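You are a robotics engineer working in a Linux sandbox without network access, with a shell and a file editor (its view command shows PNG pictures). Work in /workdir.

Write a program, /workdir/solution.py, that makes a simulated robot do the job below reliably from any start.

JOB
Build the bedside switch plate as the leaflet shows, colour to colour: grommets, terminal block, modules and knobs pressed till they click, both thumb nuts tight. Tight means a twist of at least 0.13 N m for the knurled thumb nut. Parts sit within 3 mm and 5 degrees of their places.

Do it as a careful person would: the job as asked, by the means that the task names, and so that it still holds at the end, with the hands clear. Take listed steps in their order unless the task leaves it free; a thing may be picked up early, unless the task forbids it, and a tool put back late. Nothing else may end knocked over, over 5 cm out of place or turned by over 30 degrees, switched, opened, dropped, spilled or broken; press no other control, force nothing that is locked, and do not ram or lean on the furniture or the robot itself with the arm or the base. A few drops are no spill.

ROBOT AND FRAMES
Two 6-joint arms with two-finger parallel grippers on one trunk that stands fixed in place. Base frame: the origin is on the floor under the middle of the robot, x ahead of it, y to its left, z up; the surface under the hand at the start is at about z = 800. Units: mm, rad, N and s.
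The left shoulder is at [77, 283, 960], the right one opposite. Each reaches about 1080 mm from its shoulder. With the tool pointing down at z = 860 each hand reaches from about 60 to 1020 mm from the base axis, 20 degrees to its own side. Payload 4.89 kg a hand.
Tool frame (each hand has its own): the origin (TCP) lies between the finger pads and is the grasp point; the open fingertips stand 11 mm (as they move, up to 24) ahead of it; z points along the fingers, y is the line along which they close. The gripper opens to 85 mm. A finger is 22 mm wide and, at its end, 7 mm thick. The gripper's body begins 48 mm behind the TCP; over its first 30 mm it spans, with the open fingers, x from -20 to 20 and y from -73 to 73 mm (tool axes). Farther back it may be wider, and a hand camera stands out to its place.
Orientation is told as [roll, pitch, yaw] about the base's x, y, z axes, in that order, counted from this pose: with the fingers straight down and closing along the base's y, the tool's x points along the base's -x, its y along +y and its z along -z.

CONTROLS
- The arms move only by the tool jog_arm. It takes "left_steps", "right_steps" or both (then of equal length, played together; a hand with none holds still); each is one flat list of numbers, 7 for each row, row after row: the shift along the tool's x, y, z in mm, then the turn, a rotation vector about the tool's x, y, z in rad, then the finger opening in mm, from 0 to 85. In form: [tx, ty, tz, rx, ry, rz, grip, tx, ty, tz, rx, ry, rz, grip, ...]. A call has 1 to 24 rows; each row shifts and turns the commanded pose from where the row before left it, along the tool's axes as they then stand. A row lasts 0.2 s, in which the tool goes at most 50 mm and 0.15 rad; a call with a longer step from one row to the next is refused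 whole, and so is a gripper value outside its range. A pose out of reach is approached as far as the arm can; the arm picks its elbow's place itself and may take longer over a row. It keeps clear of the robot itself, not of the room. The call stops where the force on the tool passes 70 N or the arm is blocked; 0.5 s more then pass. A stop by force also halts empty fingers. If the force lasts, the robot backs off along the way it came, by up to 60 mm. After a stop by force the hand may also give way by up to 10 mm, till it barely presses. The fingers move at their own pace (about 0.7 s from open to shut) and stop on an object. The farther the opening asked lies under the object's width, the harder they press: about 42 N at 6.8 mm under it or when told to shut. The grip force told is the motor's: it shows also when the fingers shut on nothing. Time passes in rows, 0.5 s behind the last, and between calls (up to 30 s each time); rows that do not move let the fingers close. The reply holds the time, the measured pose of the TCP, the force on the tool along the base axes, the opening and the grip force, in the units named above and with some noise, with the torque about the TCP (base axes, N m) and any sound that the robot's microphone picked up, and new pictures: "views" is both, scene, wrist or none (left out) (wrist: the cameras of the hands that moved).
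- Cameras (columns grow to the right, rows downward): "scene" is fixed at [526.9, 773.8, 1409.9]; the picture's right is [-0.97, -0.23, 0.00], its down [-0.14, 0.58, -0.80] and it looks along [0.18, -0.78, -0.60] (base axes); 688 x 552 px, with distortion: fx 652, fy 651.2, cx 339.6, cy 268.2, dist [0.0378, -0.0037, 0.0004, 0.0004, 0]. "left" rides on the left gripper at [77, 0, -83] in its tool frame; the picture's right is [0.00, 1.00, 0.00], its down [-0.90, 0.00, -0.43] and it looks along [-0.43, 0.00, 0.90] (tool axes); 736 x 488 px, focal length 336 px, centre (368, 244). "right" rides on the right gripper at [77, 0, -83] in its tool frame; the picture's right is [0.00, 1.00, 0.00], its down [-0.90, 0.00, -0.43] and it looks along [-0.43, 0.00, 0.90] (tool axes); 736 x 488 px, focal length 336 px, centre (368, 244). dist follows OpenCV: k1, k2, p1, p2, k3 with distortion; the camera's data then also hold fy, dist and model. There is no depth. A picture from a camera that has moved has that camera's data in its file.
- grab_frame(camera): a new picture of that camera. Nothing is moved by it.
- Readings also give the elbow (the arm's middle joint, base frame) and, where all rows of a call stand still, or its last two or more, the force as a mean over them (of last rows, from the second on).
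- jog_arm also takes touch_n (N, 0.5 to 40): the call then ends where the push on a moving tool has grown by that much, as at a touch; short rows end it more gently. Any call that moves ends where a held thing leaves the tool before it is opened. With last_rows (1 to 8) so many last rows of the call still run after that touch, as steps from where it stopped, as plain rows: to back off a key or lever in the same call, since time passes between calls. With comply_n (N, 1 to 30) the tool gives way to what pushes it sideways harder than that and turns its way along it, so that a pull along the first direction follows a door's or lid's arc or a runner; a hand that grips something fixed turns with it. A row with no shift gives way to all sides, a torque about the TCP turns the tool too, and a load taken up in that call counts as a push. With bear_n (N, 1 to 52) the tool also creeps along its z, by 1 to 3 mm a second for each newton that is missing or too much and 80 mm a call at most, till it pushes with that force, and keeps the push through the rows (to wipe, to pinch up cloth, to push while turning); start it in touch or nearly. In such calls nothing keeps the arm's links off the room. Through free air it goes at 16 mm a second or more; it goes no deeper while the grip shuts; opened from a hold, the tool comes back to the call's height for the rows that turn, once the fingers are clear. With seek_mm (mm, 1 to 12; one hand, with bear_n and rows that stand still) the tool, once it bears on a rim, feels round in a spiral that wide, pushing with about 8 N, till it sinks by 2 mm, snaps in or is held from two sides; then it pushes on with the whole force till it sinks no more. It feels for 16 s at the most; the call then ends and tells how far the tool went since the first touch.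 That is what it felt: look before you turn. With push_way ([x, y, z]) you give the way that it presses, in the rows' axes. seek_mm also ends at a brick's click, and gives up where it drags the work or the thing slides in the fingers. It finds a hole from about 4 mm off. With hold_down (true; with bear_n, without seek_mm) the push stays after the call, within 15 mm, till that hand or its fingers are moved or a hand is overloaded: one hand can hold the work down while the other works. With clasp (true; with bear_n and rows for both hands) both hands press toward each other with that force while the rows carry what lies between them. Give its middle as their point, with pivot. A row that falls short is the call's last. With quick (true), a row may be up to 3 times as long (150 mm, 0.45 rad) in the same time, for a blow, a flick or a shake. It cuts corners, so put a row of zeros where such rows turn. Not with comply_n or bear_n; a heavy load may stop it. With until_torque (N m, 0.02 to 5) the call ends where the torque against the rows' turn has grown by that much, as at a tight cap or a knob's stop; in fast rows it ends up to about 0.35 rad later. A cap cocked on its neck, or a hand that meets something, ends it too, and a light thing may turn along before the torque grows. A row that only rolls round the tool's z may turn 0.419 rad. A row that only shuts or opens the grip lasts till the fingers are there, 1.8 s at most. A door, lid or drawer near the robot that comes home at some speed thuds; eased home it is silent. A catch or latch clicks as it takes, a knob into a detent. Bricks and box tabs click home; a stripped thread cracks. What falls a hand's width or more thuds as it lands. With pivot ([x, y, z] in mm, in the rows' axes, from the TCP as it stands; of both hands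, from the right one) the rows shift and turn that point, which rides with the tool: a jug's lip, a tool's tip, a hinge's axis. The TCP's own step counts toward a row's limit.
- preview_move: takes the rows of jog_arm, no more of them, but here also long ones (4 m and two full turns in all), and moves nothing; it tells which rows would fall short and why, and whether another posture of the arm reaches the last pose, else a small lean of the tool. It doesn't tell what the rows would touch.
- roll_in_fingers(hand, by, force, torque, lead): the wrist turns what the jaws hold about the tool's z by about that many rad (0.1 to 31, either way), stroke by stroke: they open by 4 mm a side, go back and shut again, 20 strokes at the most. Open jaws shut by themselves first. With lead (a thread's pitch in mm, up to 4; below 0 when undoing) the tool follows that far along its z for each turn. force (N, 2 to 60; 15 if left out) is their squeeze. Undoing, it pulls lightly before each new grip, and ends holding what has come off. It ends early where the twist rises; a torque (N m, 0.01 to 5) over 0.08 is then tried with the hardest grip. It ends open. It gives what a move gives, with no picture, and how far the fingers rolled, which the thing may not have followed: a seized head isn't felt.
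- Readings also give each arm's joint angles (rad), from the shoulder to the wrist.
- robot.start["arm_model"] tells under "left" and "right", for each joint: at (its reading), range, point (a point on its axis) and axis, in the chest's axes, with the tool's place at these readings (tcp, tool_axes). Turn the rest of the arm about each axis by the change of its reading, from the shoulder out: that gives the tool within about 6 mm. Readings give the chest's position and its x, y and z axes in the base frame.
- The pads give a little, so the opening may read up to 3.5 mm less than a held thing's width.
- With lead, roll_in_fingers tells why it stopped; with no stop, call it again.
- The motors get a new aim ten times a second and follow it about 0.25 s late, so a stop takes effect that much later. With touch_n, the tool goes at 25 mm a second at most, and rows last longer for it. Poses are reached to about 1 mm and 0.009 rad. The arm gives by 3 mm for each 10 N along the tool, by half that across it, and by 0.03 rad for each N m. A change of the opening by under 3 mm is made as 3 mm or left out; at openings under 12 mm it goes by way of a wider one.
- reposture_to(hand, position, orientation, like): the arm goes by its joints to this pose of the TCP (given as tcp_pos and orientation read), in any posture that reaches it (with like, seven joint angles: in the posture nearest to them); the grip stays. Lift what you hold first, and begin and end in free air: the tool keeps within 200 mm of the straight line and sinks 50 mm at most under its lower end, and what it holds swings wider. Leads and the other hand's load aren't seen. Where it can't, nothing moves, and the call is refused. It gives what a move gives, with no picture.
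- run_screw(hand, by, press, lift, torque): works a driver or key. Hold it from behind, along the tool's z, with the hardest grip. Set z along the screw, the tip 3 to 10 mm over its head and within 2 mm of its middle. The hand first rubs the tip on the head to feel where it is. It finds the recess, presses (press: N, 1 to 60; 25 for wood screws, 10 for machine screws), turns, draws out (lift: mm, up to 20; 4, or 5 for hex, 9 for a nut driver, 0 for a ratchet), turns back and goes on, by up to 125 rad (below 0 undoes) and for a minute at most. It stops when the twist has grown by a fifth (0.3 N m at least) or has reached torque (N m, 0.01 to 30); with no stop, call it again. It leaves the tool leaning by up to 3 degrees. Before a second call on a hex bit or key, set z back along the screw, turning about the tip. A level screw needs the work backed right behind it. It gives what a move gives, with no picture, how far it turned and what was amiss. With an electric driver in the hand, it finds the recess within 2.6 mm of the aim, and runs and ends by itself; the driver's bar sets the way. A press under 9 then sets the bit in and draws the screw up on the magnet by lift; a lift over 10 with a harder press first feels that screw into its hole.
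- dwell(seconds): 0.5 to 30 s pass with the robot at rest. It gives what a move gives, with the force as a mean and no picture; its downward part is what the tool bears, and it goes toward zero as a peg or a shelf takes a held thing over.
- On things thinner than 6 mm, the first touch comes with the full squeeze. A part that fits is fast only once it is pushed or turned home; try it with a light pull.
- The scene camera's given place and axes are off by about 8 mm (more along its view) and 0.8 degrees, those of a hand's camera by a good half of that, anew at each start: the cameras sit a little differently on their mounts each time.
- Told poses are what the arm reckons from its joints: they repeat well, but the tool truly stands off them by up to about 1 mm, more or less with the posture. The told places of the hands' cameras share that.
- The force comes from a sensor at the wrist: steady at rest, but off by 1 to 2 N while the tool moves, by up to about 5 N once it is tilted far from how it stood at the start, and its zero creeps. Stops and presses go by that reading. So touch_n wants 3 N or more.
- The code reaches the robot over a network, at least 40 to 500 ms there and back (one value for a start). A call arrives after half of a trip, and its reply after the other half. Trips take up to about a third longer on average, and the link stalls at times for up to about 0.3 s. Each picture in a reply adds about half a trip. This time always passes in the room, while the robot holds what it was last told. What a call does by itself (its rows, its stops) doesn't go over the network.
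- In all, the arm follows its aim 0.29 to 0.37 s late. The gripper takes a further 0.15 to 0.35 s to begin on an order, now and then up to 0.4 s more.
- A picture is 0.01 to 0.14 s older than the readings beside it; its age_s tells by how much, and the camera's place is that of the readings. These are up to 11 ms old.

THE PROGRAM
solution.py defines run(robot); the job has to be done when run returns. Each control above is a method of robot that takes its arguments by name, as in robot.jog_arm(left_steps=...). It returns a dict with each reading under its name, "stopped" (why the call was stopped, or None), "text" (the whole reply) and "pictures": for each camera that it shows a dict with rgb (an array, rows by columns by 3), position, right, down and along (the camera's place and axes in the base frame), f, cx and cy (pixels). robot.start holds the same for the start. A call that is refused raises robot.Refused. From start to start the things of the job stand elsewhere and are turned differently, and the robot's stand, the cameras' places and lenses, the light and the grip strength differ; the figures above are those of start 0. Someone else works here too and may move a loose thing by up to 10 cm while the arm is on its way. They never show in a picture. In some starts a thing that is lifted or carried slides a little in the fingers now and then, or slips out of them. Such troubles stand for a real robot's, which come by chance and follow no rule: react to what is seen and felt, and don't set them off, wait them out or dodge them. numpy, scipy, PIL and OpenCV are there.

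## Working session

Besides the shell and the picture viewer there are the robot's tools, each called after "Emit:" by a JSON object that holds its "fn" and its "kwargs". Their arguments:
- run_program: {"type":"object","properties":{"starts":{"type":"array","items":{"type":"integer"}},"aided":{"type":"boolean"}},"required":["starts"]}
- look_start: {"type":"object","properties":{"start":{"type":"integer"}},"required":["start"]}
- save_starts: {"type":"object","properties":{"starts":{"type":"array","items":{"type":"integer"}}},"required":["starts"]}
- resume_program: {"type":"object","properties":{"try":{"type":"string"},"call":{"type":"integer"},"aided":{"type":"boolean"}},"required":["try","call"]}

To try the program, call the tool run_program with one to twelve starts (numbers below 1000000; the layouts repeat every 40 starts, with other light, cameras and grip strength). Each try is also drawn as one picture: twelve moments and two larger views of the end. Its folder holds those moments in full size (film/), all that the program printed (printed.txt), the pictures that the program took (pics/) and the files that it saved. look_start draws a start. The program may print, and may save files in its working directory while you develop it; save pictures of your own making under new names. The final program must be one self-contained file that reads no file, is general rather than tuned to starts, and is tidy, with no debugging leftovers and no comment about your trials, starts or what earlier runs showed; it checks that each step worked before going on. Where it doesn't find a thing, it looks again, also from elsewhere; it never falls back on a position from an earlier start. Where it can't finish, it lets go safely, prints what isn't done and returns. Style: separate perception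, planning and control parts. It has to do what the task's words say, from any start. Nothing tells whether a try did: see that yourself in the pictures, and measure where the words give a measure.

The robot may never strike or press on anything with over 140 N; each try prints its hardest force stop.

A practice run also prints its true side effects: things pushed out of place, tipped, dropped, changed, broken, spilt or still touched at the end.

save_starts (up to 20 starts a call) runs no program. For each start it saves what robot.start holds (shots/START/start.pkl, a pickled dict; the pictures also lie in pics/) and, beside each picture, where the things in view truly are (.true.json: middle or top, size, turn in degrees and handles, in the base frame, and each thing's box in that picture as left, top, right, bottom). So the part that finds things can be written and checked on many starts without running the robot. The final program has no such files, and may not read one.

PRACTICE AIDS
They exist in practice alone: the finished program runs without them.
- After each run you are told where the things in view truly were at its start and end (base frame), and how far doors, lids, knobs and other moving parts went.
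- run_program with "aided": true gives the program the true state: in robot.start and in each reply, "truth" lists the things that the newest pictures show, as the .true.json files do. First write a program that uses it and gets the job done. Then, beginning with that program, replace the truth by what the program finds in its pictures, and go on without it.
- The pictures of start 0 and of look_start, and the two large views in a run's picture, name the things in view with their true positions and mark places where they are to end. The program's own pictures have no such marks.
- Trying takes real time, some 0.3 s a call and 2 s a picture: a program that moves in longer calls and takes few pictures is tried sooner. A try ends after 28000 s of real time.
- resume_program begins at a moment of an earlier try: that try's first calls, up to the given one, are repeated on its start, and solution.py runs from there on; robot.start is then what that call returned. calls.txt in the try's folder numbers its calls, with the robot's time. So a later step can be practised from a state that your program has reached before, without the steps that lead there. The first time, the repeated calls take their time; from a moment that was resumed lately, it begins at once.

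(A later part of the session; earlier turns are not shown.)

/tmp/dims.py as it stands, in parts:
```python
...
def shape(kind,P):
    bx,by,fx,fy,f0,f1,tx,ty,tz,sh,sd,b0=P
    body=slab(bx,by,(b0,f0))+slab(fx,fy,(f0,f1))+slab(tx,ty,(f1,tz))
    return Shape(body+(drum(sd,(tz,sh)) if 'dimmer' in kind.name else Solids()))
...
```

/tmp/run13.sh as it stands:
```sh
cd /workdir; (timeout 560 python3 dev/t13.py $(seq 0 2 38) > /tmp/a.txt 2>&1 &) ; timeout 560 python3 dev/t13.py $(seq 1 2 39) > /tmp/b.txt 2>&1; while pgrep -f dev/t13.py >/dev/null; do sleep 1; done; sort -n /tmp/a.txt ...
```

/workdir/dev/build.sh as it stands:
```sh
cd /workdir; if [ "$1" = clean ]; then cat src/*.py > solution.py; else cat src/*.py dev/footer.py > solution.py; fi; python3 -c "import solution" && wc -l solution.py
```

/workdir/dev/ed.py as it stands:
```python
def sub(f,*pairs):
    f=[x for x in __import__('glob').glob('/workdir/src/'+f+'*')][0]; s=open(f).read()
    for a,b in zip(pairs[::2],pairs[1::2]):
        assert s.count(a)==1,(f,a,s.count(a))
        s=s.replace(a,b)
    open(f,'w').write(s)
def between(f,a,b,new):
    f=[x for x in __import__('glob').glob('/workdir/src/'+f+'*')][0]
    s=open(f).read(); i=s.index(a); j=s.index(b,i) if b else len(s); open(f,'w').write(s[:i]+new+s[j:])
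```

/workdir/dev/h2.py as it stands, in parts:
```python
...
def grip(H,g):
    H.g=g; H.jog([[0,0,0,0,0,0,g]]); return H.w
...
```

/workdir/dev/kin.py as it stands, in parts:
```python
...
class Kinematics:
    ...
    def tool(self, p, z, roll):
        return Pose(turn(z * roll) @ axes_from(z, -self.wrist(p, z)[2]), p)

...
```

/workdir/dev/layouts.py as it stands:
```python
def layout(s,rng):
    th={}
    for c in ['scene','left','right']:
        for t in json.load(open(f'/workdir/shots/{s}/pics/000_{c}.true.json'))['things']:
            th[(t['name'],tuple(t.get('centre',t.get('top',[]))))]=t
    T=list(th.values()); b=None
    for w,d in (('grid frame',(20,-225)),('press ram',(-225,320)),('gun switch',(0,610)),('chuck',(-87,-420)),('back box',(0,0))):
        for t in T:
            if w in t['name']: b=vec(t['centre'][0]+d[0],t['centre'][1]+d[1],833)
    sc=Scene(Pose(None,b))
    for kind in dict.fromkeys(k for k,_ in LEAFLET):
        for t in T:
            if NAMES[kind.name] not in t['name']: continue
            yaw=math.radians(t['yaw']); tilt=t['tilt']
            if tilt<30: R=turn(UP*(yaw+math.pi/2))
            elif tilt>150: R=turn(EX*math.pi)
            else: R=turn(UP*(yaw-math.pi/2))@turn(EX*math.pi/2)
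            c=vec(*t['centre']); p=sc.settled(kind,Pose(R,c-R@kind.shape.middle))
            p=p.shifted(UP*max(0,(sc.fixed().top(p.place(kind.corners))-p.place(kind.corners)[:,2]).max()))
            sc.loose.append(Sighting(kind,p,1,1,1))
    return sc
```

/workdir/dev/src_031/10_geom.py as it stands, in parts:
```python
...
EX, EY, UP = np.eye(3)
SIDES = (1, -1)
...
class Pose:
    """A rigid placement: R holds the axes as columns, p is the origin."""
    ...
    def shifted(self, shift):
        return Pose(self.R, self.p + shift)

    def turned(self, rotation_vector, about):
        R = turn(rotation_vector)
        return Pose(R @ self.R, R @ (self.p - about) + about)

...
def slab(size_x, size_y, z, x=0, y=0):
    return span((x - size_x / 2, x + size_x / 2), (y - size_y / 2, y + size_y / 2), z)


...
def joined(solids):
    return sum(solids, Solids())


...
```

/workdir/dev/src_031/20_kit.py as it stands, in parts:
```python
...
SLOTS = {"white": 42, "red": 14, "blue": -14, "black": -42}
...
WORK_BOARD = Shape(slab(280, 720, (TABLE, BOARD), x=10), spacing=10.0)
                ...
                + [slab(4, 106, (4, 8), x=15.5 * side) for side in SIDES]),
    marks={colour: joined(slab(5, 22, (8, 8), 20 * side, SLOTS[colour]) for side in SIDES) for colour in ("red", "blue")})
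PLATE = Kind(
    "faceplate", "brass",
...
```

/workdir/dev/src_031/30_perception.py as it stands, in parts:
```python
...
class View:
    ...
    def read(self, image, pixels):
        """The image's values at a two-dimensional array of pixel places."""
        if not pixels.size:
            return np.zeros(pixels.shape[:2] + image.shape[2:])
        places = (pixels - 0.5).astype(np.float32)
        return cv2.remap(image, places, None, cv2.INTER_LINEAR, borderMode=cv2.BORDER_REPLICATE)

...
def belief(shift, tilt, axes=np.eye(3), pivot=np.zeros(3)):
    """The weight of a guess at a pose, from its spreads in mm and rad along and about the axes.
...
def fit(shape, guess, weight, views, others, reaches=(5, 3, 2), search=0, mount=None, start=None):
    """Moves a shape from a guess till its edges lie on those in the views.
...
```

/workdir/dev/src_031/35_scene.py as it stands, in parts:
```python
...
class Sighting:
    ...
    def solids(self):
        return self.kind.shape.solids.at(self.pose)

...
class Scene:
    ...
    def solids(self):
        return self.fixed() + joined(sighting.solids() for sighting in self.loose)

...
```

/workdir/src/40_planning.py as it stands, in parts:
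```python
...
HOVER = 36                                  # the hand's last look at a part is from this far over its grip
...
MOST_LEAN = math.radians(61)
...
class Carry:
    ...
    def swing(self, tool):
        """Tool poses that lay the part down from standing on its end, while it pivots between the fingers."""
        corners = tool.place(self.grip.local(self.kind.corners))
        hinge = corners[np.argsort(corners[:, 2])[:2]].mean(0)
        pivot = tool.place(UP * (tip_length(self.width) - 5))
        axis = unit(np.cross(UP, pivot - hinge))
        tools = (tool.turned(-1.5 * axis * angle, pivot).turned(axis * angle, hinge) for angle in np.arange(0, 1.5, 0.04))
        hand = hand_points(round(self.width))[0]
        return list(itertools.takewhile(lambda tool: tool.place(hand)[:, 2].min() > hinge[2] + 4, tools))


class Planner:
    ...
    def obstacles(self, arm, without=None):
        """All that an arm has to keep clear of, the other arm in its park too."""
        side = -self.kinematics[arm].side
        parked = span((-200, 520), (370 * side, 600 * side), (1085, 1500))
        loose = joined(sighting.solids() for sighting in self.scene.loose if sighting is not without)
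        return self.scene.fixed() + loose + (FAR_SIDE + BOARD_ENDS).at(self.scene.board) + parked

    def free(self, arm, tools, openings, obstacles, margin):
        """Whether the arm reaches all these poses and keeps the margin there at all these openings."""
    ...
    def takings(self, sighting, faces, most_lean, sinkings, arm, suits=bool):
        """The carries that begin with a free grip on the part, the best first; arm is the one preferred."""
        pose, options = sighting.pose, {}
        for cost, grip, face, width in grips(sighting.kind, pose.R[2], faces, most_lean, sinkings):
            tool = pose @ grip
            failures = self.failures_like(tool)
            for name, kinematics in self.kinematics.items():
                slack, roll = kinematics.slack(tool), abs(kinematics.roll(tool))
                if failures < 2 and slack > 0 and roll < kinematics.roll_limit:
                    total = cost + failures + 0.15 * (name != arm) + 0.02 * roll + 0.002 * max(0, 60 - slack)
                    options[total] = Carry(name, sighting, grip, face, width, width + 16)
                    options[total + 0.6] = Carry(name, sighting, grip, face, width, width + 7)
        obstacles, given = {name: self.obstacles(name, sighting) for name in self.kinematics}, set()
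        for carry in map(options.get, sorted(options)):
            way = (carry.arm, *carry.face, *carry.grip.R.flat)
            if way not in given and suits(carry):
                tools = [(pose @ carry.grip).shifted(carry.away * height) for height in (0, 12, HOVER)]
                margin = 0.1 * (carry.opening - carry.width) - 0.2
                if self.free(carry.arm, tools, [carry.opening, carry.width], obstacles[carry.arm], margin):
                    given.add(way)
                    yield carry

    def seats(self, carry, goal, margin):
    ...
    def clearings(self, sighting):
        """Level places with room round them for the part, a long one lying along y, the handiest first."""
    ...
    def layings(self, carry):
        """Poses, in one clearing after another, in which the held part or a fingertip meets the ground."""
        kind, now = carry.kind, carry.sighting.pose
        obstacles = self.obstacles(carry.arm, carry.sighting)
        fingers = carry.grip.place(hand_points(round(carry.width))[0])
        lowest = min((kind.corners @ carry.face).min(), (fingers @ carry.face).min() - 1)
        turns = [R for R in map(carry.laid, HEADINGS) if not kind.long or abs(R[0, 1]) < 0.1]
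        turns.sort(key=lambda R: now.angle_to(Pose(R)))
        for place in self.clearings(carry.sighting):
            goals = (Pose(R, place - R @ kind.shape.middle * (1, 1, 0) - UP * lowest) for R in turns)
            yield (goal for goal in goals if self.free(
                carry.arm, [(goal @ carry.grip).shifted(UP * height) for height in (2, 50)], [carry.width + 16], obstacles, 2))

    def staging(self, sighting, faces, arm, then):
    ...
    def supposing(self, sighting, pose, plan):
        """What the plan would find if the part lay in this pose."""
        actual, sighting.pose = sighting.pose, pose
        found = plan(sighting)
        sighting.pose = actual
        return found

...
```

```bash
cd /workdir && cat src/60_job.py
```

```text
# ======================================================================================
# The job
# ======================================================================================

PRESS, HARD_PRESS = 32, 45      # N, to make a part click
NUT_TORQUE = 0.2                # N m
ATTEMPTS = 16                   # carries and other tries for one part


class Job:
    def __init__(self, robot):
        chest = vec(*robot.start["chest position"])
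        self.kinematics = {name: Kinematics(robot.start["arm_model"][name], chest) for name in ("left", "right")}
        self.arms = {name: Arm(robot, name) for name in self.kinematics}
        self.arm = self.arms["left"]
        self.refusal = robot.Refused
        self.floors = {}                        # the height of the box's floor as each arm reckons it
        self.scene = self.planner = self.carry = self.clue = None

    # ---- Moving and looking

    def travel(self, goal):
        """Takes the hand, and more gently what it holds, over everything to a pose."""
        arm, step = self.arm, 25 if self.arm.held_width else 45
        if self.planner:
            load = self.carry.grip.local(self.carry.kind.corners) if arm.held_width else np.zeros((0, 3))
            way = self.planner.route(arm.name, arm.aim, goal, (arm.width, arm.opening), load)
        else:
            way = self.kinematics[arm.name].path(Pose(arm.aim.R, (*arm.aim.p[:2], goal.p[2])), goal)
        if norm(way[0].p - arm.aim.p) > 6:
            arm.follow(way[:1], step)
        if norm(way[-1].p - goal.p) > 6:
            arm.follow(way, step)
            way = []
        arm.follow(way + [goal], step)
        arm.idle = arm.force[2]
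        if norm(arm.tool.p - goal.p) > 8:
            raise Trouble("the hand fell short of its goal")

    def park(self):
        self.travel(self.kinematics[self.arm.name].park)

    def use(self, name):
        """Makes this arm the working one; the other waits in its park."""
        if name != self.arm.name:
            self.park()
            self.arm = self.arms[name]
            if self.scene:
                self.scene.box.p[2] = self.floors.get(name, self.scene.box.p[2])

    def arm_for(self, place):
        """The working arm, unless the place is well on the other's side."""
        side = self.kinematics[self.arm.name].side
        return self.arm.name if place[1] * side > -40 else next(name for name in self.arms if name != self.arm.name)

    def look_at(self, target, distance, count, **manner):
        views = []
        for tool in self.planner.viewpoints(self.arm.name, self.arm.tool, target, distance, count, **manner):
            self.arm.opening = 85
            self.travel(tool)
            views.append(self.arm.look())
        return views

    # ---- Getting to know the work place

    def find_box(self):
        found = []
        for name, y in (("left", 190), ("right", -190), ("left", 330), ("right", -330)):
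            self.use(name)
            for x in (640, 800):
                self.travel(Pose(tool_axes(-UP, -np.sign(y) * math.pi / 2), (x, y, 1130)))
                found.append(spot_box(self.arm.look()))
            share, box = max(found, key=lambda pair: pair[0])
            if share > 0.4:
                return box
        raise Trouble("the back box was not found")

    def calibrate_camera(self):
        views = []
        for distance in (215, 250):
            views += self.look_at(self.scene.box.place(UP * 30), distance, 5, slant=0.75, apart=1.4)
            share, box = calibrate(self.arm.mount, views, self.scene.box)
            if share > 0.45:
                self.scene.box, self.scene.board, self.floors[self.arm.name] = box, Pose(box.R, box.p), box.p[2]
                return
        raise Trouble("the back box was not made out from close by")

    def sweep(self, name, rows):
        """Pictures from above of one arm's half of the table, at these distances from the box."""
        self.use(name)
        side, views = self.kinematics[name].side, []
        columns = np.linspace(self.scene.box.p[1] + 50 * side, self.scene.box.p[1] + 340 * side - 30, 3)
        for y, order in zip(columns, (1, -1, 1)):
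            for x in rows[::order]:
                target = vec(self.scene.box.p[0] + x, y, self.scene.box.p[2] + BOARD + 55)
                views += self.look_at(target, 240, 1, slant=0.25)
        return views

    def prepare(self):
        for self.arm in (self.arms["right"], self.arms["left"]):
            self.park()
        self.scene = Scene(self.find_box())
        self.planner = Planner(self.scene, self.kinematics)
        views = []
        for name in self.arms:
            self.use(name)
            self.calibrate_camera()
            views += self.sweep(name, (-90, 60))
        self.scene.board = fit(WORK_BOARD, self.scene.box, belief((2, 2, 0.2), (0.001, 0.001, 0.005)), views, self.scene.solids())
        self.scene.update(views)

    # ---- Finding parts

    def searches(self, kind):
        """Looks ever wider for a missing part, first where it was last known to be. Pauses after each look."""
        scene, clue = self.scene, self.clue
        if clue is not None:
            self.use(self.arm_for(clue))
            target = vec(*clue[:2], scene.fixed().top(clue[None])[0] + 30)
            for distance in (210, 300):
                views = self.look_at(target, distance, 3, slant=0.5, apart=0.9)
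                yield scene.update(views, on_box=kind if scene.over_box(clue, 40) else None)
        for rows in ((-70, 80), (-290, -170), (-130, 20, 130)):
            for name in sorted(self.arms, key=lambda name: name != self.arm.name):
                yield scene.update(self.sweep(name, rows))
            yield scene.update(self.look_at(scene.box.place(UP * 40), 200, 4, slant=0.4), on_box=kind)

    def inspect(self, sighting):
        """Looks at a part from close by. Returns what it then proves to be, or None if it is gone."""
        kind = sighting.kind
        for _ in range(3):
            self.clue = place = sighting.middle
            views = self.look_at(place + UP * 15, 220 if kind.long else 165, 2)
            self.scene.update(views, doubted=sighting)
            sighting = self.scene.nearest(kind, place)
            if sighting and kind.hole and norm(sighting.middle - place) < 25 and abs(sighting.pose.z[2]) < 0.9:
                views += self.look_at(place + UP * 10, 165, 1, slant=0.95, axis=sighting.pose.z)
                self.scene.update(views, doubted=sighting)
                sighting = self.scene.nearest(kind, place)
            if not sighting or norm(sighting.middle - place) > 140:
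                return None
            if norm(sighting.middle - place) < 25:
                return sighting
        return None

    def locate(self, kind, seat, least_score):
        """Finds a part of this kind and looks at it closely. Returns None if it is nowhere to be seen."""
        for _ in itertools.chain([None], self.searches(kind)):
            for _ in range(3):
                sighting = self.scene.nearest(kind, self.scene.box.place(seat) if self.clue is None else self.clue)
                if not sighting:
                    break
                carry = self.planner.plan(sighting, seat, self.arm.name)
                self.use(carry.arm if carry else self.arm_for(sighting.middle))
                sighting = self.inspect(sighting)
                if sighting and sighting.score > least_score:
                    return sighting
                if sighting:
                    self.scene.loose.remove(sighting)
        return None

    # ---- Handling parts

    def pick_up(self, carry):
        self.use(carry.arm)
        arm, sighting, shape = self.arm, carry.sighting, carry.kind.shape
        arm.opening = carry.opening
        self.travel((sighting.pose @ carry.grip).shifted(carry.away * HOVER))
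        pose, share = track(shape, sighting.pose, belief((0.7, 0.7, 0.15), (0.002, 0.002, 0.02)),
                            belief((8, 8, 0.3), (0.004, 0.004, 0.2)), [arm.look()], self.scene.fixed())
        if share < 0.17 or norm(pose.place(shape.middle) - sighting.middle) > 4:
            raise Trouble("the part is no longer where it was")
        sighting.pose = pose
        tool = pose @ carry.grip
        if arm.feel(tool.shifted(carry.away * 1.5), 5, 6):
            raise Trouble("a finger came down on something")
        if arm.settle(tool):
            arm.rise(1)
        if not arm.take(carry.width):
            arm.set_fingers(carry.opening)
            raise Trouble("the fingers missed the part")
        grip = pose.inverse() @ arm.tool
        across = carry.grip.R[:, 1]
        carry.grip = Pose(carry.grip.R, grip.p + across * (across @ (carry.grip.p - grip.p)))
        self.carry = carry
        self.scene.loose.remove(sighting)
        if arm.feel(tool.shifted(carry.away * 8), 4, 12) or arm.force[2] < arm.idle - 3.5:
            arm.feel(tool)
            self.let_go(carry.opening)
            raise Trouble("the part is stuck")

    def let_go(self, opening):
        """Opens the fingers and lifts them clear, working them loose if the box clings to them."""
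        arm = self.arm
        arm.set_fingers(opening)
        tip = arm.tool.place(UP * tip_length(opening))
        over_box = self.scene.over_box(tip, 20)
        height = max(25, self.scene.box.p[2] + (OVER_BOX if over_box else OVER_PARTS) - tip[2])
        if over_box:
            arm.rise(7)
            height -= 7
            for _ in range(6):
                if arm.force[2] < arm.idle - 3:
                    arm.wriggle()
        arm.rise(height)

    def put_down(self, carry):
        arm, tool = self.arm, carry.goal @ carry.grip
        self.travel(tool.shifted(UP * 45))
        if arm.feel(tool.shifted(UP * 9), 5):
            self.planner.taken += drum(30, (-30, 30)).at(Pose(None, carry.goal.place(carry.kind.shape.middle)))
            raise Trouble("the clearing is taken")
        arm.feel(tool.shifted(-UP * 8), 2, 4)
        pose = carry.overturned or self.scene.settled(carry.kind, arm.tool @ carry.grip.inverse())
        if carry.overturned:
            arm.follow(carry.swing(arm.tool), 6, touch_n=30)
        self.let_go(carry.width + 16)
        self.scene.loose.append(Sighting(carry.kind, pose, 1, 1, 1))
        self.clue = pose.p

    def set_aside(self):
        """Puts the held part down in a clearing, on whichever face is the easiest."""
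        arm, carry = self.arm, self.carry
        carry.sighting = Sighting(carry.kind, arm.tool @ carry.grip.inverse())
        carry.face, carry.overturned = carry.kind.nearest_face(carry.sighting.pose.R[2]), None
        for carry.goal in (goal for goals in self.planner.layings(carry) for goal in itertools.islice(goals, 1)):
            try:
                return self.put_down(carry)
            except Trouble:
                if not arm.held_width:
                    raise
        arm.feel(arm.tool.shifted(-UP * 200), 4)
        return self.let_go(carry.width + 8)

    def slide(self, sighting):
        """Draws a part that the fingers cannot take to a handier place, with a fingertip on its top."""
        plan = self.planner.slide(sighting, self.arm.name)
        if not plan:
            raise Trouble(f"the {sighting.kind.name} is out of reach")
        name, tool, shift = plan
        self.planner.slides.append((sighting.middle, shift))
        self.use(name)
        self.arm.opening = 0
        self.travel(tool.shifted(UP * 15))
        if self.arm.feel(tool.shifted(-UP * 9)):
            self.arm.bear(6)
            self.arm.bear(6, shift)
            sighting.pose = sighting.pose.shifted(0.8 * shift)
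        self.let_go(0)

    # ---- Fitting parts

    def line_up(self, carry, place):
        """Sees how the held part lies to its place, and brings it straight over it. Returns that place."""
        arm, shape = self.arm, carry.kind.shape
        view = arm.look()
        part = in_hand(shape, view.tool @ carry.grip.inverse(), view, self.scene.fixed())
        carry.grip = part.inverse() @ view.tool
        goal = self.scene.holder(carry.kind, [view], shape.solids.at(part).grown(1)) @ place
        if not self.planner.seats(carry, goal, -3):
            raise Trouble("the part has shifted too far in the fingers")
        arm.settle(goal.shifted(UP * (part.p[2] - goal.p[2])) @ carry.grip)
        return goal

    def height_over(self, goal):
        return (self.arm.tool @ self.carry.grip.inverse()).p[2] - goal.p[2]

    def enter(self, carry, goal, seek):
        """Lowers the held part into its place, feeling round so far for it. Returns whether it went in."""
        arm, inside = self.arm, carry.kind.rest + 2.3
        below = goal.shifted(-UP * 4) @ carry.grip
        arm.feel(below)
        for options in [{}, {"seek_mm": seek}] if seek else [{}]:
            height = self.height_over(goal)
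            if height > inside:
                arm.bear(10, **options)
                if inside < self.height_over(goal) < height - 2:
                    arm.feel(arm.tool.shifted(-UP * (self.height_over(goal) + 4)))
        return self.height_over(goal) < inside

    def insert(self, carry):
        """Brings the held part to its place, presses it home and lets go. Returns whether it clicked."""
        arm, kind, clicks = self.arm, carry.kind, self.arm.clicks
        place = self.scene.box.inverse() @ carry.goal
        high, low = OVER_BOX - place.p[2], kind.entry + 5
        self.travel(carry.goal.shifted(UP * high) @ carry.grip)
        goal = self.line_up(carry, place)
        if arm.feel(goal.shifted(UP * low) @ carry.grip, 5, 6):
            arm.rise(6)
        for seek in (0, 3, 4, 4):
            goal = self.line_up(carry, place)
            if self.enter(carry, goal, seek) or arm.clicks > clicks:
                break
            arm.rise(max(5, low - self.height_over(goal)), 5)
        else:
            raise Trouble("the part did not go in")
        for force in (PRESS, HARD_PRESS) if kind.clicks else [8]:
            if arm.clicks == clicks:
                arm.bear(force)
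        self.let_go(carry.width + 4)
        return kind.clicks and arm.clicks > clicks

    def see_seated(self, kind, seat):
        """Looks at a part that is in or just over its place. Returns it, in the box's frame, or None."""
        top = self.scene.box.place(seat + UP * (kind.shape.high[2] + kind.rest + 3))
        self.use(self.arm_for(top))
        return self.scene.seated(kind, seat, self.look_at(top, 200 if kind.long else 160, 2))

    def press_from_above(self, kind, pose, seat):
        """Presses on a part with the shut fingertips. Returns whether it clicked, and whether it felt home."""
        top = UP * kind.shape.high[2]
        name, tool = self.planner.approach(self.scene.box.place(pose.place(top)), 0, self.arm.name)
        if not name:
            return False, False
        self.use(name)
        arm = self.arm
        arm.opening, clicks = 0, arm.clicks
        self.travel(tool.shifted(UP * 15))
        touched = arm.feel(tool.shifted(-UP * (pose.p[2] - seat[2] + 6)))
        if touched:
            arm.bear(HARD_PRESS if kind.clicks else 10)
        height = arm.tool.p[2] - tool.p[2] + pose.p[2] - seat[2]
        self.let_go(0)
        return arm.clicks > clicks, touched and abs(height) < 3

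    def tighten(self, seat, height):
        """Runs down a nut that sits so high over its seat. Returns whether it became tight."""
        name, tool = self.planner.approach(self.scene.box.place(seat + UP * NUT.sunk), 29, self.arm.name)
        if not name:
            raise Trouble("the nut is out of reach")
        if name != self.arm.name:
            self.use(name)
            name, tool = self.planner.approach(self.scene.box.place(seat + UP * NUT.sunk), 29, name)
        arm = self.arm
        arm.opening = 30
        self.travel(tool.shifted(UP * 15))
        if arm.feel(tool.shifted(UP * max(height, 0))):
            raise Trouble("a finger came down on the nut")
        tight = False
        for _ in range(4):
            arm.settle(Pose(tool.R, (*tool.p[:2], max(arm.tool.p[2], tool.p[2]))))
            tight = arm.screw(31, NUT_TORQUE)
            if tight:
                break
            arm.follow(self.kinematics[name].path(arm.tool, Pose(tool.R, arm.tool.p)))
        self.let_go(30)
        return tight

    def secure(self, kind, seat):
        """Checks a part that was let go over its place, and makes it fast. Returns whether it is."""
        fast = not kind.clicks and kind is not NUT
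        for _ in range(3):
            sighting = self.see_seated(kind, seat)
            if not sighting:
                return False
            pose, height = sighting.pose, sighting.pose.p[2] - seat[2]
            if fast and height < 2 and pose.z[2] > 0.997:
                return True
            if kind is NUT:
                fast = self.tighten(seat, height)
            else:
                clicked, fast = self.press_from_above(kind, pose, seat)
                if clicked:
                    return True
        self.scene.loose.append(Sighting(kind, self.scene.box @ pose, 1, 1, 1))
        return False

    def recover(self):
        """After a trouble: gets the hand empty and clear, and notes where to look."""
        arm = self.arm
        self.clue = self.clue if self.carry is None else arm.tool.place(UP * 20)
        try:
            if arm.held_width:
                self.set_aside()
            else:
                self.let_go(max(arm.opening, self.carry.width + 4 if self.carry else 0))
        except (Trouble, self.refusal):
            self.clue = arm.tool.place(UP * 20)

    def fit_part(self, kind, seat):
        """One step of the leaflet. Returns whether it is done."""
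        self.clue, over_place, lost = None, False, False
        for _ in range(ATTEMPTS):
            self.carry = None
            try:
                if over_place and self.secure(kind, seat):
                    return True
                over_place = False
                sighting = self.locate(kind, seat, 0 if lost else 0.8 if kind.long else 0.66)
                if not sighting and lost:
                    break
                if not sighting:
                    over_place = lost = True
                    continue
                carry = self.planner.plan(sighting, seat, self.arm.name)
                if not carry:
                    self.slide(sighting)
                    continue
                self.planner.failed.append(sighting.pose @ carry.grip)
                self.pick_up(carry)
                self.planner.failed.pop()
                if not carry.final:
                    self.put_down(carry)
                elif self.insert(carry):
                    return True
                else:
                    self.clue, over_place = self.scene.box.place(seat), True
            except (Trouble, self.refusal):
                if self.carry and not self.arm.held_width:
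                    over_place = norm((self.arm.tool.p - self.scene.box.place(seat))[:2]) < 30
                self.recover()
        return False

    def withdraw(self):
        """Leaves the hand empty and clear of the work."""
        try:
            if self.arm.held_width:
                self.recover()
            self.park()
        except (Trouble, self.refusal) as trouble:
            print("The hand is not back in its park:", trouble)

    def run(self):
        done = 0
        try:
            self.prepare()
            while done < len(LEAFLET) and self.fit_part(*LEAFLET[done]):
                done += 1
                self.scene.fitted = LEAFLET[:done]
        except Exception as error:
            print("Stopped:", error)
        self.withdraw()
        left = [kind.name for kind, _ in LEAFLET[done:]]
        print("Not done: " + ", ".join(left) if left else "The switch plate is built.")


def run(robot):
    Job(robot).run()
```

```bash
cd /workdir && export OMP_NUM_THREADS=1 && bash dev/build.sh && bash /tmp/run13.sh
```

```text
2174 solution.py
0 [750.  90.] 9s max 1.8 rocs:R30/60 R redd:L L53/38 L blud:L53/38 L chac:L L38/53 L facf:L thun:L L30/60 L thun:L redk:L bluk:R 
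1 [850.  40.] 11s max 1.7 grog:L7/7 rocs:R45/45 L8/8 redd:L8/8 L38/53 L blud:R R30/60 R8/8 chac:R38/53 R8/8 facf:L thun:L L60/30 L thun:R redk:R R30/60 L bluk:R7/7 
2 [700.  40.] 5s max 1.1 rocs:L45/45 R redd:R R30/60 R blud:R53/38 R chac:R38/53 R facf:L thun:R thun:R redk:R bluk:R 
3 [750. -10.] 7s max 1.5 rocs:R45/45 R redd:L L30/60 L blud:R53/38 R chac:R38/53 R facf:L8/8 thun:R thun:R redk:R bluk:R 
4 [850. -60.] 7s max 1.6 grog:R grog:R terb:L8/8 grif:R23/23w R rocs:R53/38 R redd:R30/60 R blud:R45/45 R chac:R15/15 R53/38 R facf:L thun:R7/7 thun:R redk:R bluk:R 
5 [750. -10.] 5s max 0.8 rocs:R53/38 R redd:R45/45 R blud:R R45/45 R chac:R R45/45 R facf:L thun:R thun:R redk:R bluk:R 
6 [800.  90.] 10s max 1.6 rocs:Rt R45/45 L redd:L8/8 L38/53 L blud:R R45/45 L chac:R8/8 R45/45 R facf:L thun:R L thun:R redk:R7/7 bluk:R60/30 R53/38 R 
7 [800. -10.] 6s max 1.2 rocs:R R53/38 R redd:R53/38 R blud:R8/8 R45/45 R chac:R53/38 R facf:L thun:R thun:R redk:R bluk:R 
8 [700.  40.] 10s max 1.9 rocs:L45/45 R redd:R R38/53 R blud:R15/15t R38/53 R chac:R8/8t L53/38 L facf:L8/8 thun:L thun:L52/38 R53/38 R redk:R bluk:R 
9 [850. 140.] 12s max 2.1 rocs:R15/15 L30/60 L redd:Sl(-50,0) L8/8 L53/38 L blud:R R45/45 L chac:L15/15t L53/38 L facf:L thun:L thun:L45/45 R53/38 L redk:L7/7 bluk:L 
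10 [800. 140.] 8s max 1.8 rocs:R8/8 R38/53 L redd:L53/38 L blud:R R38/53 L chac:L45/45 L facf:L thun:L thun:L redk:L7/7 bluk:L 
11 [750. -10.] 7s max 1.7 rocs:R R30/60 R redd:R45/45 R blud:R45/45 R chac:R L53/38 L facf:L thun:L thun:R redk:R bluk:R 
12 [800.  90.] 8s max 1.9 rocs:R L53/38 L8/8 redd:L8/8 L53/38 L blud:L53/38 R8/8 chac:L30/60 L facf:L thun:L thun:L redk:L bluk:L 
13 [850.  40.] 13s max 3.5 grog:L7/7 rocs:R R45/45 L8/8 redd:R15/15 R53/38 L blud:R8/8 R30/60 R8/8 chac:L23/23 L53/38 L8/8 facf:L thun:L thun:R redk:R7/7 bluk:R7/7 
14 [800.  40.] 8s max 0.9 rocs:R R45/45 L redd:R30/60t R blud:R R53/38 R chac:L38/53 L facf:L thun:L thun:L52/38 R30/60 R redk:R bluk:R60/30 R53/38 R 
15 [900.  90.] 16s max 1.5 grog:L15/15 terb:L8/8 rocs:Sr(-57,57) R38/38 R53/38 L redd:R R45/45 L8/8 blud:R8/8 R38/53 L15/15 chac:R38/53 L15/15 facf:L30/30w L thun:L thun:R15/15 redk:L7/7 bluk:R8/7 R L53/38 L15/15 
16 [700. -10.] 10s max 2.4 rocs:L53/38 L redd:R R45/45 R blud:R chac:R30/30 R53/38 R facf:L thun:R thun:R redk:R bluk:R R53/38 R 
17 [700.  40.] 4s max 0.6 rocs:L53/38 L redd:L blud:R30/60 R chac:R30/60t R facf:L thun:R thun:R redk:R bluk:R 
18 [850. -10.] 8s max 1.7 grog:R terb:L8/8 rocs:L53/38 L redd:R23/23 R53/38 R8/8 blud:R R53/38 R chac:R R53/38 R facf:L thun:R7/7 thun:R redk:R7/7 bluk:R 
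19 [700. 140.] 7s max 2.9 rocs:L53/38 L redd:L45/45 L blud:R53/38 R chac:L L53/38 L facf:Lt thun:L thun:L redk:L bluk:L 
20 [800.  40.] 6s max 1.6 rocs:R53/38 L redd:L8/8 L38/53 L blud:R30/60 R chac:R30/60 R facf:L thun:R7/7 thun:R redk:R bluk:R 
21 [750.  90.] 13s max 5.6 terb:Lt rocs:R53/38 R redd:R R53/38 R blud:R L53/38 L chac:L L53/38 L facf:L thun:R7/7t thun:R redk:R bluk:R 
22 [850.  40.] 11s max 3.0 grog:L7/7 rocs:R30/60 L redd:R R45/45 L blud:R8/8 R30/60 L chac:L23/23 L38/53 L8/8 facf:L thun:L thun:R redk:R7/7 bluk:R52/38 R53/38 R7/7 
23 [750.  40.] 7s max 0.9 rocs:R R45/45 R redd:R R53/38 R blud:R30/60 R chac:R30/60 R facf:L thun:R thun:R redk:Rt L53/38 L bluk:L 
24 [750.  90.] 13s max 4.6 rocs:Sr(-40,0) R L53/38 L redd:L L45/45 L blud:R R45/45t R chac:R30/60 R facf:L thun:R7/7 thun:R redk:R bluk:Rt R45/45 R 
25 [800. -10.] 8s max 1.1 rocs:R R38/53 R redd:R8/8 L38/53 L blud:R R45/45 R chac:R R30/60 R facf:L8/8 thun:L thun:R redk:R bluk:R 
26 [800. 140.] 6s max 1.5 rocs:R R38/53 L redd:L53/38 L blud:L53/38 L chac:L L45/45 L facf:L thun:L thun:L redk:L bluk:L 
27 [800. -10.] 5s max 1.2 rocs:R38/53 R redd:R53/38 R blud:R53/38 R chac:R8/8 L30/60 L facf:L thun:L thun:R redk:R bluk:R 
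28 [700.  40.] 7s max 2.8 terb:L8/8 rocs:R R53/38 R redd:R38/53 R blud:R R45/45 R chac:R45/45 R facf:L thun:R thun:R redk:R bluk:R 
29 [700.  90.] 10s max 1.6 rocs:R53/38t R redd:R L53/38 L blud:R L53/38 L chac:L L45/45 L facf:L thun:L thun:L L60/30 L redk:L15/15t L45/45 L bluk:L 
30 [750.  90.] 9s max 2.2 rocs:L8/8 R45/45 R redd:L8/8t L30/60 L blud:R53/38 R chac:R L45/45 L facf:L thun:R7/7 thun:R redk:R bluk:R 
31 [850. -60.] 8s max 1.4 grog:R grog:R7/7 terb:R grif:R23/23w R rocs:R53/38 R redd:R38/53 R blud:R R53/38 R chac:R R53/38 R facf:L thun:R7/7 thun:R redk:R bluk:R15/15t R38/53 R 
32 [800.  90.] 6s max 1.0 rocs:R R45/45 L redd:R53/38t L blud:R30/30t R45/45 L chac:L53/38 L facf:L thun:L thun:L redk:L bluk:R 
33 [750.  90.] 7s max 1.4 rocs:R R53/38 R redd:Lt L53/38 L blud:R R53/38 R chac:L45/45t L facf:L thun:L thun:L redk:L bluk:R 
34 [800. -10.] 7s max 1.9 rocs:R38/53 R redd:L30/60 L blud:R R45/45 R chac:Rt R53/38 R facf:L thun:L thun:L redk:L bluk:R 
35 [800.  40.] 6s max 0.9 rocs:R23/23t R45/45 L redd:L53/38 L blud:R R53/38 R chac:L30/60t L facf:L thun:R7/7 thun:R redk:R bluk:R 
36 [600. 140.] 96s max 88.2 rocs:L L38/53 L redd:L L45/45 L blud:L53/38 L chac:L L30/60 L facf:L thun:Sr(-30,0) R thun:R redk:R bluk:R 
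37 [800.  90.] 7s max 1.7 rocs:R60/30t redd:L blud:R R30/60 L chac:L38/53 L facf:L thun:L L30/60 L thun:L redk:R7/7 bluk:R 
38 [850.  40.] 12s max 3.2 grog:L7/7 rocs:R R45/45 L redd:R L blud:R53/38t L chac:R30/30 R53/38 L8/8 facf:L thun:R L thun:R redk:R7/7 bluk:R7/7 
39 [800. 140.] 7s max 1.5 rocs:R8/8 R30/60 L redd:L8/8 R45/45 L blud:R38/53 L chac:L R30/60 L facf:L thun:L thun:L redk:L bluk:L 
```

```bash
cd /workdir && awk 'length>120 {print FILENAME":"FNR": "length}' src/*.py; cat dev/footer.py; cat dev/t13.py; python3 -m pyflakes solution.py 2>&1 | head
```

```text
src/20_kit.py:143: 122
src/40_planning.py:227: 122
src/40_planning.py:339: 121
src/40_planning.py:438: 127
src/40_planning.py:442: 121
src/40_planning.py:458: 122
src/40_planning.py:466: 122
src/60_job.py:111: 130

# ---- dev footer
import os, pickle, time as _time, traceback, sys
np.set_printoptions(suppress=True, linewidth=200, precision=1)
cv2.setNumThreads(1)
NAMES={'grommet':'grommet','terminal block':'terminal','grid frame':'grid frame','faceplate':'faceplate','thumb nut':'thumb nut','rocker switch':'rocker','red dimmer':'red dimmer module','blue dimmer':'blue dimmer module','charger':'charger','red knob':'red dimmer knob','blue knob':'blue dimmer knob'}
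class D: out=None; depth=0; rob=None; truth={}; job=None; troubles=[]
def say(*a):
    D.out.write('%6.1f #%-4d'%(D.rob.time,D.rob._n-1)+'  '*D.depth+' '.join(map(str,a))+'\n'); D.out.flush()
def versus(si):
    l=[t for ts in D.truth.values() for t in ts if NAMES[si.kind.name] in t['name']]
    tilt=math.degrees(angle_between(si.pose.z,UP))
    s='%-14s %s sc %.2f e %.2f f %.2f tilt %3.0f'%(si.kind.name,si.middle.round(),si.score,si.edges,si.fill,tilt)
    if not l: return s
    t=min(l,key=lambda t:norm(vec(*t['centre'])-si.middle)); d=si.middle-t['centre']
    bad=norm(d)>3.5 or abs(tilt-t['tilt'])>8
    return s+' (%3.0f) d %s %s'%(t['tilt'],d.round(1),'BAD' if bad else '')
def brief(x):
    if isinstance(x,Sighting): return versus(x) if x.pose.p[2]>500 else 'in box %s e %.2f f %.2f'%(brief(x.pose),x.edges,x.fill)
    if isinstance(x,Kind): return x.name
    if isinstance(x,Carry):
        t=x.sighting.pose@x.grip; s='Carry(%s %s lean %.0f w %.0f/%.0f'%(x.arm,x.kind.name,math.degrees(angle_between(t.z,-UP)),x.width,x.opening)
        if x.goal is not None: s+=' -> %s lean %.0f %s'%(x.goal.p.round(),math.degrees(angle_between((x.goal@x.grip).z,-UP)),'final' if x.final else '')
        return s+' grip %s)'%x.grip.p.round(1)
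    if isinstance(x,Pose): return 'P%s r%s'%(x.p.round(1),np.degrees(turn_vector(x.R)).round(1))
    if isinstance(x,(list,tuple)): return '[%d views]'%len(x) if x and isinstance(x[0],View) else '('+', '.join(map(brief,x))+')'
    if isinstance(x,(float,np.floating)): return '%.2f'%x
    if isinstance(x,(Shape,Solids,Mount,View)) or (isinstance(x,np.ndarray) and x.size>9): return '.'
    return str(x)
class Logged:
    def __init__(s,robot):
        s._r=robot; s.start=robot.start; s.Refused=robot.Refused; s._n=0; os.makedirs('log',exist_ok=True); s._save('start',{},robot.start); s.time=robot.start.get('time',0)
    def _save(s,name,k,r):
        q=dict(r); q['pictures']={c:{**p,'rgb':cv2.imencode('.png',np.asarray(p['rgb'],np.uint8),[cv2.IMWRITE_PNG_COMPRESSION,1])[1]} for c,p in (r.get('pictures') or {}).items()}
        pickle.dump((name,k,q),open('log/%04d.pkl'%s._n,'wb')); s._n+=1
        if r.get('pictures') and r.get('truth'):
            new={}
            for t in r['truth']:
                if 'tilt' in t: new.setdefault(t['name'],[]).append(t)
            for n,ts in new.items():
                if len(ts)==1 and ('grommet' in n or 'nut' in n): ts=ts+[t for t in D.truth.get(n,[]) if norm(vec(*t['centre'])-ts[0]['centre'])>3][:3]
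                D.truth[n]=ts
    def __getattr__(s,name):
        f=getattr(s._r,name)
        def g(**k):
            try: r=f(**k)
            except s.Refused as e: say('REFUSED',name,e); raise
            s._save(name,k,r); s.time=r.get('time',s.time)
            if name!='grab_frame':
                h=k.get('hand') or ('left' if 'left_steps' in k else 'right')
                o={a:(round(b,2) if isinstance(b,float) else b) for a,b in k.items() if 'steps' not in a and a not in('push_way','hand')}
                F=vec(*r[h+'_wrist_force'])
                say('.',h[0].upper(),len(k.get(h+'_steps',[]))//7 or name,o or '',r[h+'_tcp_pos'],'w',r[h+'_gripper_width'],'F %s'%F if norm(F)>2.5 else '',('HEARD %s'%r['heard']) if r.get('heard') else '',('| '+str(r['stopped'])[:150]) if r['stopped'] else '')
            return r
        return g
def traced(owner,name,after=None,enter=True):
    f=owner[name] if isinstance(owner,dict) else getattr(owner,name)
    def g(*a,**k):
        args=a if isinstance(owner,dict) else a[1:]
        if enter: say(name.upper(),*map(brief,args),*('%s=%s'%(x,brief(y)) for x,y in k.items()))
        D.depth+=1; t0=_time.process_time()
        try: r=f(*a,**k)
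        except Trouble as e:
            D.depth-=1
            if not getattr(e,'said',0): e.said=1; say('TROUBLE in',name,':',e); D.troubles.append('%d:%s'%(len(D.job.scene.fitted) if D.job.scene else -1,e))
            raise
        except BaseException as e:
            D.depth-=1
            if not getattr(e,'said',0): e.said=1; say('ERROR',traceback.format_exc()); D.troubles.append('ERROR '+repr(e))
            raise
        D.depth-=1
        if r is not None or not enter: say(name,'=>',brief(r),'' if enter else '(%.1fs)'%(_time.process_time()-t0))
        if after: after(r,*a,**k)
        return r
    if isinstance(owner,dict): owner[name]=g
    else: setattr(owner,name,g)
def after_update(r,scene,views,doubted=None,on_box=None):
    seen=D.__dict__.get('seen',set())
    for si in scene.loose:
        if id(si) not in seen and ('BAD' in versus(si) or len(views)>4 or (doubted and doubted.kind is si.kind)): say('   ',versus(si))
    D.seen={id(si) for si in scene.loose}; D.keep=list(scene.loose)
    if scene.missing(): say('    missing',[k.name for k in scene.missing()])
def snapshot(r,job,*a):
    kinds=[k for k,_ in LEAFLET]
    sc=job.scene
    pickle.dump(dict(box=(sc.box.R,sc.box.p),board=(sc.board.R,sc.board.p),fitted=len(sc.fitted),loose=[(kinds.index(s.kind),s.pose.R,s.pose.p) for s in sc.loose],
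        mounts={n:(a.mount.error.R,a.mount.error.p,a.mount.cast) for n,a in job.arms.items()}),open('log/state%04d.pk'%(D.rob._n-1),'wb'))
def boxtruth(): return [(t['centre'],t['tilt']) for ts in D.truth.values() for t in ts if 'back box' in t['name']]
def after_line(r,job,carry,*a): say('   grip',brief(carry.grip.inverse()),'box',brief(job.scene.box),boxtruth())
def after_fit(r,job,kind,seat):
    say('STEP',kind.name,r); snapshot(r,job)
def after_cal(r,job): say('   mount',brief(job.arm.mount.error),job.arm.mount.cast.round(3).tolist(),'box',brief(job.scene.box),[t['centre'] for ts in D.truth.values() for t in ts if 'back box' in t['name']])
for _n in 'prepare find_box sweep inspect locate pick_up let_go put_down set_aside slide enter insert see_seated press_from_above tighten secure recover'.split():
    if hasattr(Job,_n): traced(Job,_n)
traced(Job,'fit_part',after_fit); traced(Job,'line_up',after_line); traced(Job,'calibrate_camera',after_cal)
traced(Scene,'update',lambda r,*a,**k:(after_update(r,*a,**k),snapshot(r,D.job)),enter=False); traced(Planner,'plan',enter=False)
for _n in ('spot_box','calibrate','track'): traced(globals(),_n,enter=False)
def run(robot):
    D.out=open('out.txt','w'); D.rob=Logged(robot); D.job=Job(D.rob)
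    if os.path.exists('/workdir/dev/hook.py'): globals()['robot']=robot; exec(open('/workdir/dev/hook.py').read(),globals())
    try: D.job.run()
    except Exception: say(traceback.format_exc()); print(traceback.format_exc()[-600:])
    say('END'); print('t %.0f calls %d'%(D.rob.time,D.rob._n),'; '.join(D.troubles)[:700])
exec(open('/workdir/dev/lib.py').read()); exec(open('/workdir/dev/layouts.py').read())
st=pickle.load(open('/workdir/shots/0/start.pkl','rb'))
K={h:Kinematics(st['arm_model'][h],vec(*st['chest position'])) for h in ('left','right')}
for s in map(int,sys.argv[1:]):
    rng=np.random.default_rng(s)
    sc=layout(s,rng); pl=Planner(sc,K); arm='left'; out=[]; t0=time.time(); tm=0
    for kind,seat in LEAFLET:
        si=[x for x in sc.loose if x.kind is kind][0]; o=kind.name.split()[0][:3]+kind.name.split()[-1][0]+':'
        for i in range(7):
            t1=time.time(); c=pl.plan(si,seat,arm); tm=max(tm,time.time()-t1)
            if c is None:
                sl=pl.slide(si,arm)
                if sl is None: o+='FAIL'; break
                o+='S%s(%.0f,%.0f) '%(sl[0][0],*sl[2][:2]); si.pose=si.pose.shifted(sl[2]*.8); continue
            arm=c.arm; a,b=si.pose@c.grip,c.goal@c.grip
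            o+='%s%.0f/%.0f%s '%(arm[0].upper(),math.degrees(angle_between(a.z,-UP)),math.degrees(angle_between(b.z,-UP)),('t' if c.opening-c.width<10 else '')+('w' if c.width==WEB else ''))
            si.pose=c.goal
            if c.final: break
        sc.loose.remove(si); sc.fitted.append((kind,seat)); out.append(o)
    print(s,sc.box.p[:2],'%.0fs max %.1f'%(time.time()-t0,tm),''.join(out).replace('0/0',''),flush=True)
python3.13: No module named pyflakes
```

```bash
cd /workdir && export OMP_NUM_THREADS=1 && python3 -m cProfile -s cumtime dev/t13.py 36 2>&1 | head -40 | cut -c1-200
```

```text
36 [600. 140.] 124s max 113.0 grog:L grog:L terb:L grif:L rocs:L L38/53 L redd:L L45/45 L blud:L53/38 L chac:L L30/60 L facf:L thun:Sr(-30,0) R thun:R redk:R bluk:R 
         54267087 function calls (54247236 primitive calls) in 124.331 seconds

   Ordered by: cumulative time

   ncalls  tottime  percall  cumtime  percall filename:lineno(function)
    419/1    0.006    0.000  124.332  124.332 {built-in method builtins.exec}
        1    0.001    0.001  124.332  124.332 t13.py:1(<module>)
       21    0.001    0.000  123.635    5.887 40_planning.py:478(plan)
       84    0.480    0.006  123.033    1.465 40_planning.py:354(takings)
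    19519    1.485    0.000  106.044    0.005 40_planning.py:248(free)
       32    0.003    0.000  101.726    3.179 40_planning.py:383(insertion)
 3572/110    0.011    0.000  101.724    0.925 {built-in method builtins.next}
     3461    0.075    0.000   91.587    0.026 40_planning.py:387(finds_seat)
     6914    0.040    0.000   89.202    0.013 40_planning.py:391(<genexpr>)
     3581    0.070    0.000   89.138    0.025 40_planning.py:376(seats)
    78547    1.613    0.000   77.786    0.001 10_geom.py:140(distance)
   114490   13.600    0.000   76.987    0.001 10_geom.py:132(_distances)
  1006932   46.964    0.000   46.964    0.000 {method 'reduce' of 'numpy.ufunc' objects}
       28    0.000    0.000   36.338    1.298 40_planning.py:483(insert)
   123465    0.081    0.000   32.149    0.000 {method 'max' of 'numpy.ndarray' objects}
   123465    0.046    0.000   32.068    0.000 _methods.py:41(_amax)
    24573    0.047    0.000   29.455    0.001 {built-in method builtins.all}
    16/12    0.000    0.000   23.293    1.941 40_planning.py:440(staging)
       27    0.003    0.000   21.892    0.811 40_planning.py:442(<genexpr>)
   681124    6.221    0.000   20.677    0.000 _linalg.py:2623(norm)
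    24547    0.086    0.000   19.536    0.001 40_planning.py:260(<genexpr>)
   373940    4.589    0.000   15.131    0.000 numeric.py:1556(cross)
   114490   13.757    0.000   13.757    0.000 10_geom.py:113(_local)
   217727    1.639    0.000   13.120    0.000 40_planning.py:80(wrist)
       12    0.000    0.000   12.864    1.072 40_planning.py:486(stand_up)
    35942    1.318    0.000   11.564    0.000 40_planning.py:101(covering)
    60654    0.233    0.000   10.455    0.000 40_planning.py:97(reaches)
    76592    0.056    0.000    9.866    0.000 40_planning.py:251(<genexpr>)
  1121820    2.530    0.000    9.561    0.000 numeric.py:1482(moveaxis)
    90286    0.540    0.000    8.836    0.000 40_planning.py:88(roll)
    91499    0.371    0.000    6.303    0.000 40_planning.py:92(slack)
  2243712    3.777    0.000    5.895    0.000 numeric.py:1420(normalize_axis_tuple)
    15444    0.134    0.000    5.254    0.000 40_planning.py:181(grips)
     8664    0.954    0.000    4.684    0.001 40_planning.py:154(best_hold)
```

```bash
cd /workdir && export OMP_NUM_THREADS=1 && cat > /tmp/e.py <<'EOF'
exec(open('/workdir/dev/ed.py').read())
sub('40','''        for carry in map(options.get, sorted(options)):
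            way = (carry.arm, *carry.face, *carry.grip.R.flat)
            if way not in given and suits(carry):
                tools = [(pose @ carry.grip).shifted(carry.away * height) for height in (0, 12, HOVER)]
                margin = 0.1 * (carry.opening - carry.width) - 0.2
                if self.free(carry.arm, tools, [carry.opening, carry.width], obstacles[carry.arm], margin):
                    given.add(way)
                    yield carry
''','''
        def clear(carry, heights):
            tools = [(pose @ carry.grip).shifted(carry.away * height) for height in heights]
            margin = 0.1 * (carry.opening - carry.width) - 0.2
            return self.free(carry.arm, tools, [carry.opening, carry.width], obstacles[carry.arm], margin)

        for carry in map(options.get, sorted(options)):
            way = (carry.arm, *carry.face, *carry.grip.R.flat)
            if way not in given and clear(carry, [0]) and suits(carry) and clear(carry, [12, HOVER]):
                given.add(way)
                yield carry
''')
sub('20','''    marks={colour: joined(slab(5, 22, (8, 8), 20 * side, SLOTS[colour]) for side in SIDES) for colour in ("red", "blue")})''',
'''    marks={colour: joined(slab(5, 22, (8, 8), 20 * side, SLOTS[colour]) for side in SIDES)
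           for colour in ("red", "blue")})''')
sub('40','''        tools = (tool.turned(-1.5 * axis * angle, pivot).turned(axis * angle, hinge) for angle in np.arange(0, 1.5, 0.04))
''','''        tools = (tool.turned(-1.5 * tilt, pivot).turned(tilt, hinge) for tilt in np.outer(np.arange(0, 1.5, 0.04), axis))
''')
EOF
python3 /tmp/e.py; awk 'length>120 {print FILENAME":"FNR": "length": "$0}' src/*.py
```

```text
src/40_planning.py:227: 121:         tools = (tool.turned(-1.5 * tilt, pivot).turned(tilt, hinge) for tilt in np.outer(np.arange(0, 1.5, 0.04), axis))
src/40_planning.py:339: 121:             handicap = 30 * sum(heading @ other > 0.75 for other in in_vain) + 40 * on_edge * (heading @ sighting.pose.z)
src/40_planning.py:441: 127:                 carry.arm, [(goal @ carry.grip).shifted(UP * height) for height in (2, 50)], [carry.width + 16], obstacles, 2))
src/40_planning.py:445: 121:         trials = ((carry, goal) for carry in itertools.islice(self.takings(sighting, faces, MOST_LEAN, (2, -2), arm), 10)
src/40_planning.py:461: 122:         for carry in itertools.islice(self.takings(sighting, lambda closing: faces, MOST_LEAN, [0], arm, by_the_end), 10):
src/40_planning.py:469: 122:                 if self.free(carry.arm, tools, [carry.width + 16], obstacles, 2) and self.supposing(sighting, flat, then):
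src/60_job.py:111: 130:         self.scene.board = fit(WORK_BOARD, self.scene.box, belief((2, 2, 0.2), (0.001, 0.001, 0.005)), views, self.scene.solids())
```

```bash
cd /workdir && export OMP_NUM_THREADS=1 && cat > /tmp/e.py <<'EOF'
exec(open('/workdir/dev/ed.py').read())
sub('40','''        tools = (tool.turned(-1.5 * tilt, pivot).turned(tilt, hinge) for tilt in np.outer(np.arange(0, 1.5, 0.04), axis))
''','''        tilts = np.outer(np.arange(0, 1.5, 0.04), axis)
        tools = (tool.turned(-1.5 * tilt, pivot).turned(tilt, hinge) for tilt in tilts)
''')
sub('40','''            handicap = 30 * sum(heading @ other > 0.75 for other in in_vain) + 40 * on_edge * (heading @ sighting.pose.z)
''','''            handicap = 30 * sum(heading @ other > 0.75 for other in in_vain)
            handicap += 40 * on_edge * (heading @ sighting.pose.z)
''')
sub('40','''        for place in self.clearings(carry.sighting):
            goals = (Pose(R, place - R @ kind.shape.middle * (1, 1, 0) - UP * lowest) for R in turns)
            yield (goal for goal in goals if self.free(
                carry.arm, [(goal @ carry.grip).shifted(UP * height) for height in (2, 50)], [carry.width + 16], obstacles, 2))
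''','''
        def clear(goal):
            tools = [(goal @ carry.grip).shifted(UP * height) for height in (2, 50)]
            return self.free(carry.arm, tools, [carry.width + 16], obstacles, 2)

        for place in self.clearings(carry.sighting):
            yield filter(clear, [Pose(R, place - R @ kind.shape.middle * (1, 1, 0) - UP * lowest) for R in turns])
''')
sub('40','''        trials = ((carry, goal) for carry in itertools.islice(self.takings(sighting, faces, MOST_LEAN, (2, -2), arm), 10)
                  for goals in self.layings(carry) for goal in itertools.islice(goals, 4))
''','''        carries = self.takings(sighting, faces, MOST_LEAN, (2, -2), arm)
        trials = ((carry, goal) for carry in itertools.islice(carries, 10)
                  for goals in self.layings(carry) for goal in itertools.islice(goals, 4))
''')
sub('40','''        for carry in itertools.islice(self.takings(sighting, lambda closing: faces, MOST_LEAN, [0], arm, by_the_end), 10):
''','''        carries = self.takings(sighting, lambda closing: faces, MOST_LEAN, [0], arm, by_the_end)
        for carry in itertools.islice(carries, 10):
''')
sub('40','''                if self.free(carry.arm, tools, [carry.width + 16], obstacles, 2) and self.supposing(sighting, flat, then):
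''','''                clear = self.free(carry.arm, tools, [carry.width + 16], obstacles, 2)
                if clear and self.supposing(sighting, flat, then):
''')
sub('60','''        self.scene.board = fit(WORK_BOARD, self.scene.box, belief((2, 2, 0.2), (0.001, 0.001, 0.005)), views, self.scene.solids())
''','''        weight = belief((2, 2, 0.2), (0.001, 0.001, 0.005))
        self.scene.board = fit(WORK_BOARD, self.scene.box, weight, views, self.scene.solids())
''')
EOF
python3 /tmp/e.py; awk 'length>120 {print FILENAME":"FNR": "length": "$0}' src/*.py; cp /tmp/a.txt /tmp/a0.txt; cp /tmp/b.txt /tmp/b0.txt; bash /tmp/run13.sh > /tmp/c.txt; diff <(sort -n /tmp/a0.txt /tmp/b0.txt | sed 's/ [0-9]*s max [0-9.]*//') <(sort -n /tmp/a.txt /tmp/b.txt | sed 's/ [0-9]*s max [0-9.]*//') && echo same; grep -o '^[0-9]* .* max [0-9.]*' /tmp/c.txt | awk '{print $1,$(NF-2),$NF}' | tr '\n' ';'; bash dev/build.sh clean
```

```text
same
0 8s 1.6;1 11s 1.5;2 4s 1.0;3 4s 1.0;4 6s 1.4;5 5s 0.8;6 14s 5.6;7 5s 1.1;8 8s 1.5;9 12s 2.0;10 8s 1.7;11 6s 1.4;12 7s 1.8;13 14s 6.2;14 7s 0.8;15 19s 1.8;16 8s 1.9;17 3s 0.5;18 8s 1.4;19 4s 0.9;20 5s 1.7;21 7s 1.4;22 15s 6.6;23 6s 0.8;24 12s 4.3;25 7s 1.0;26 6s 1.6;27 5s 1.3;28 6s 2.3;29 9s 1.4;30 8s 1.9;31 8s 1.1;32 5s 1.0;33 6s 1.5;34 6s 1.5;35 5s 0.8;36 19s 11.5;37 6s 1.4;38 19s 7.1;39 6s 1.3;2084 solution.py
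```

```bash
cd /workdir && cp -r src dev/src_034 && bash dev/build.sh && ls dev/hook.py
```

```text
2187 solution.py
ls: cannot access 'dev/hook.py': No such file or directory
```

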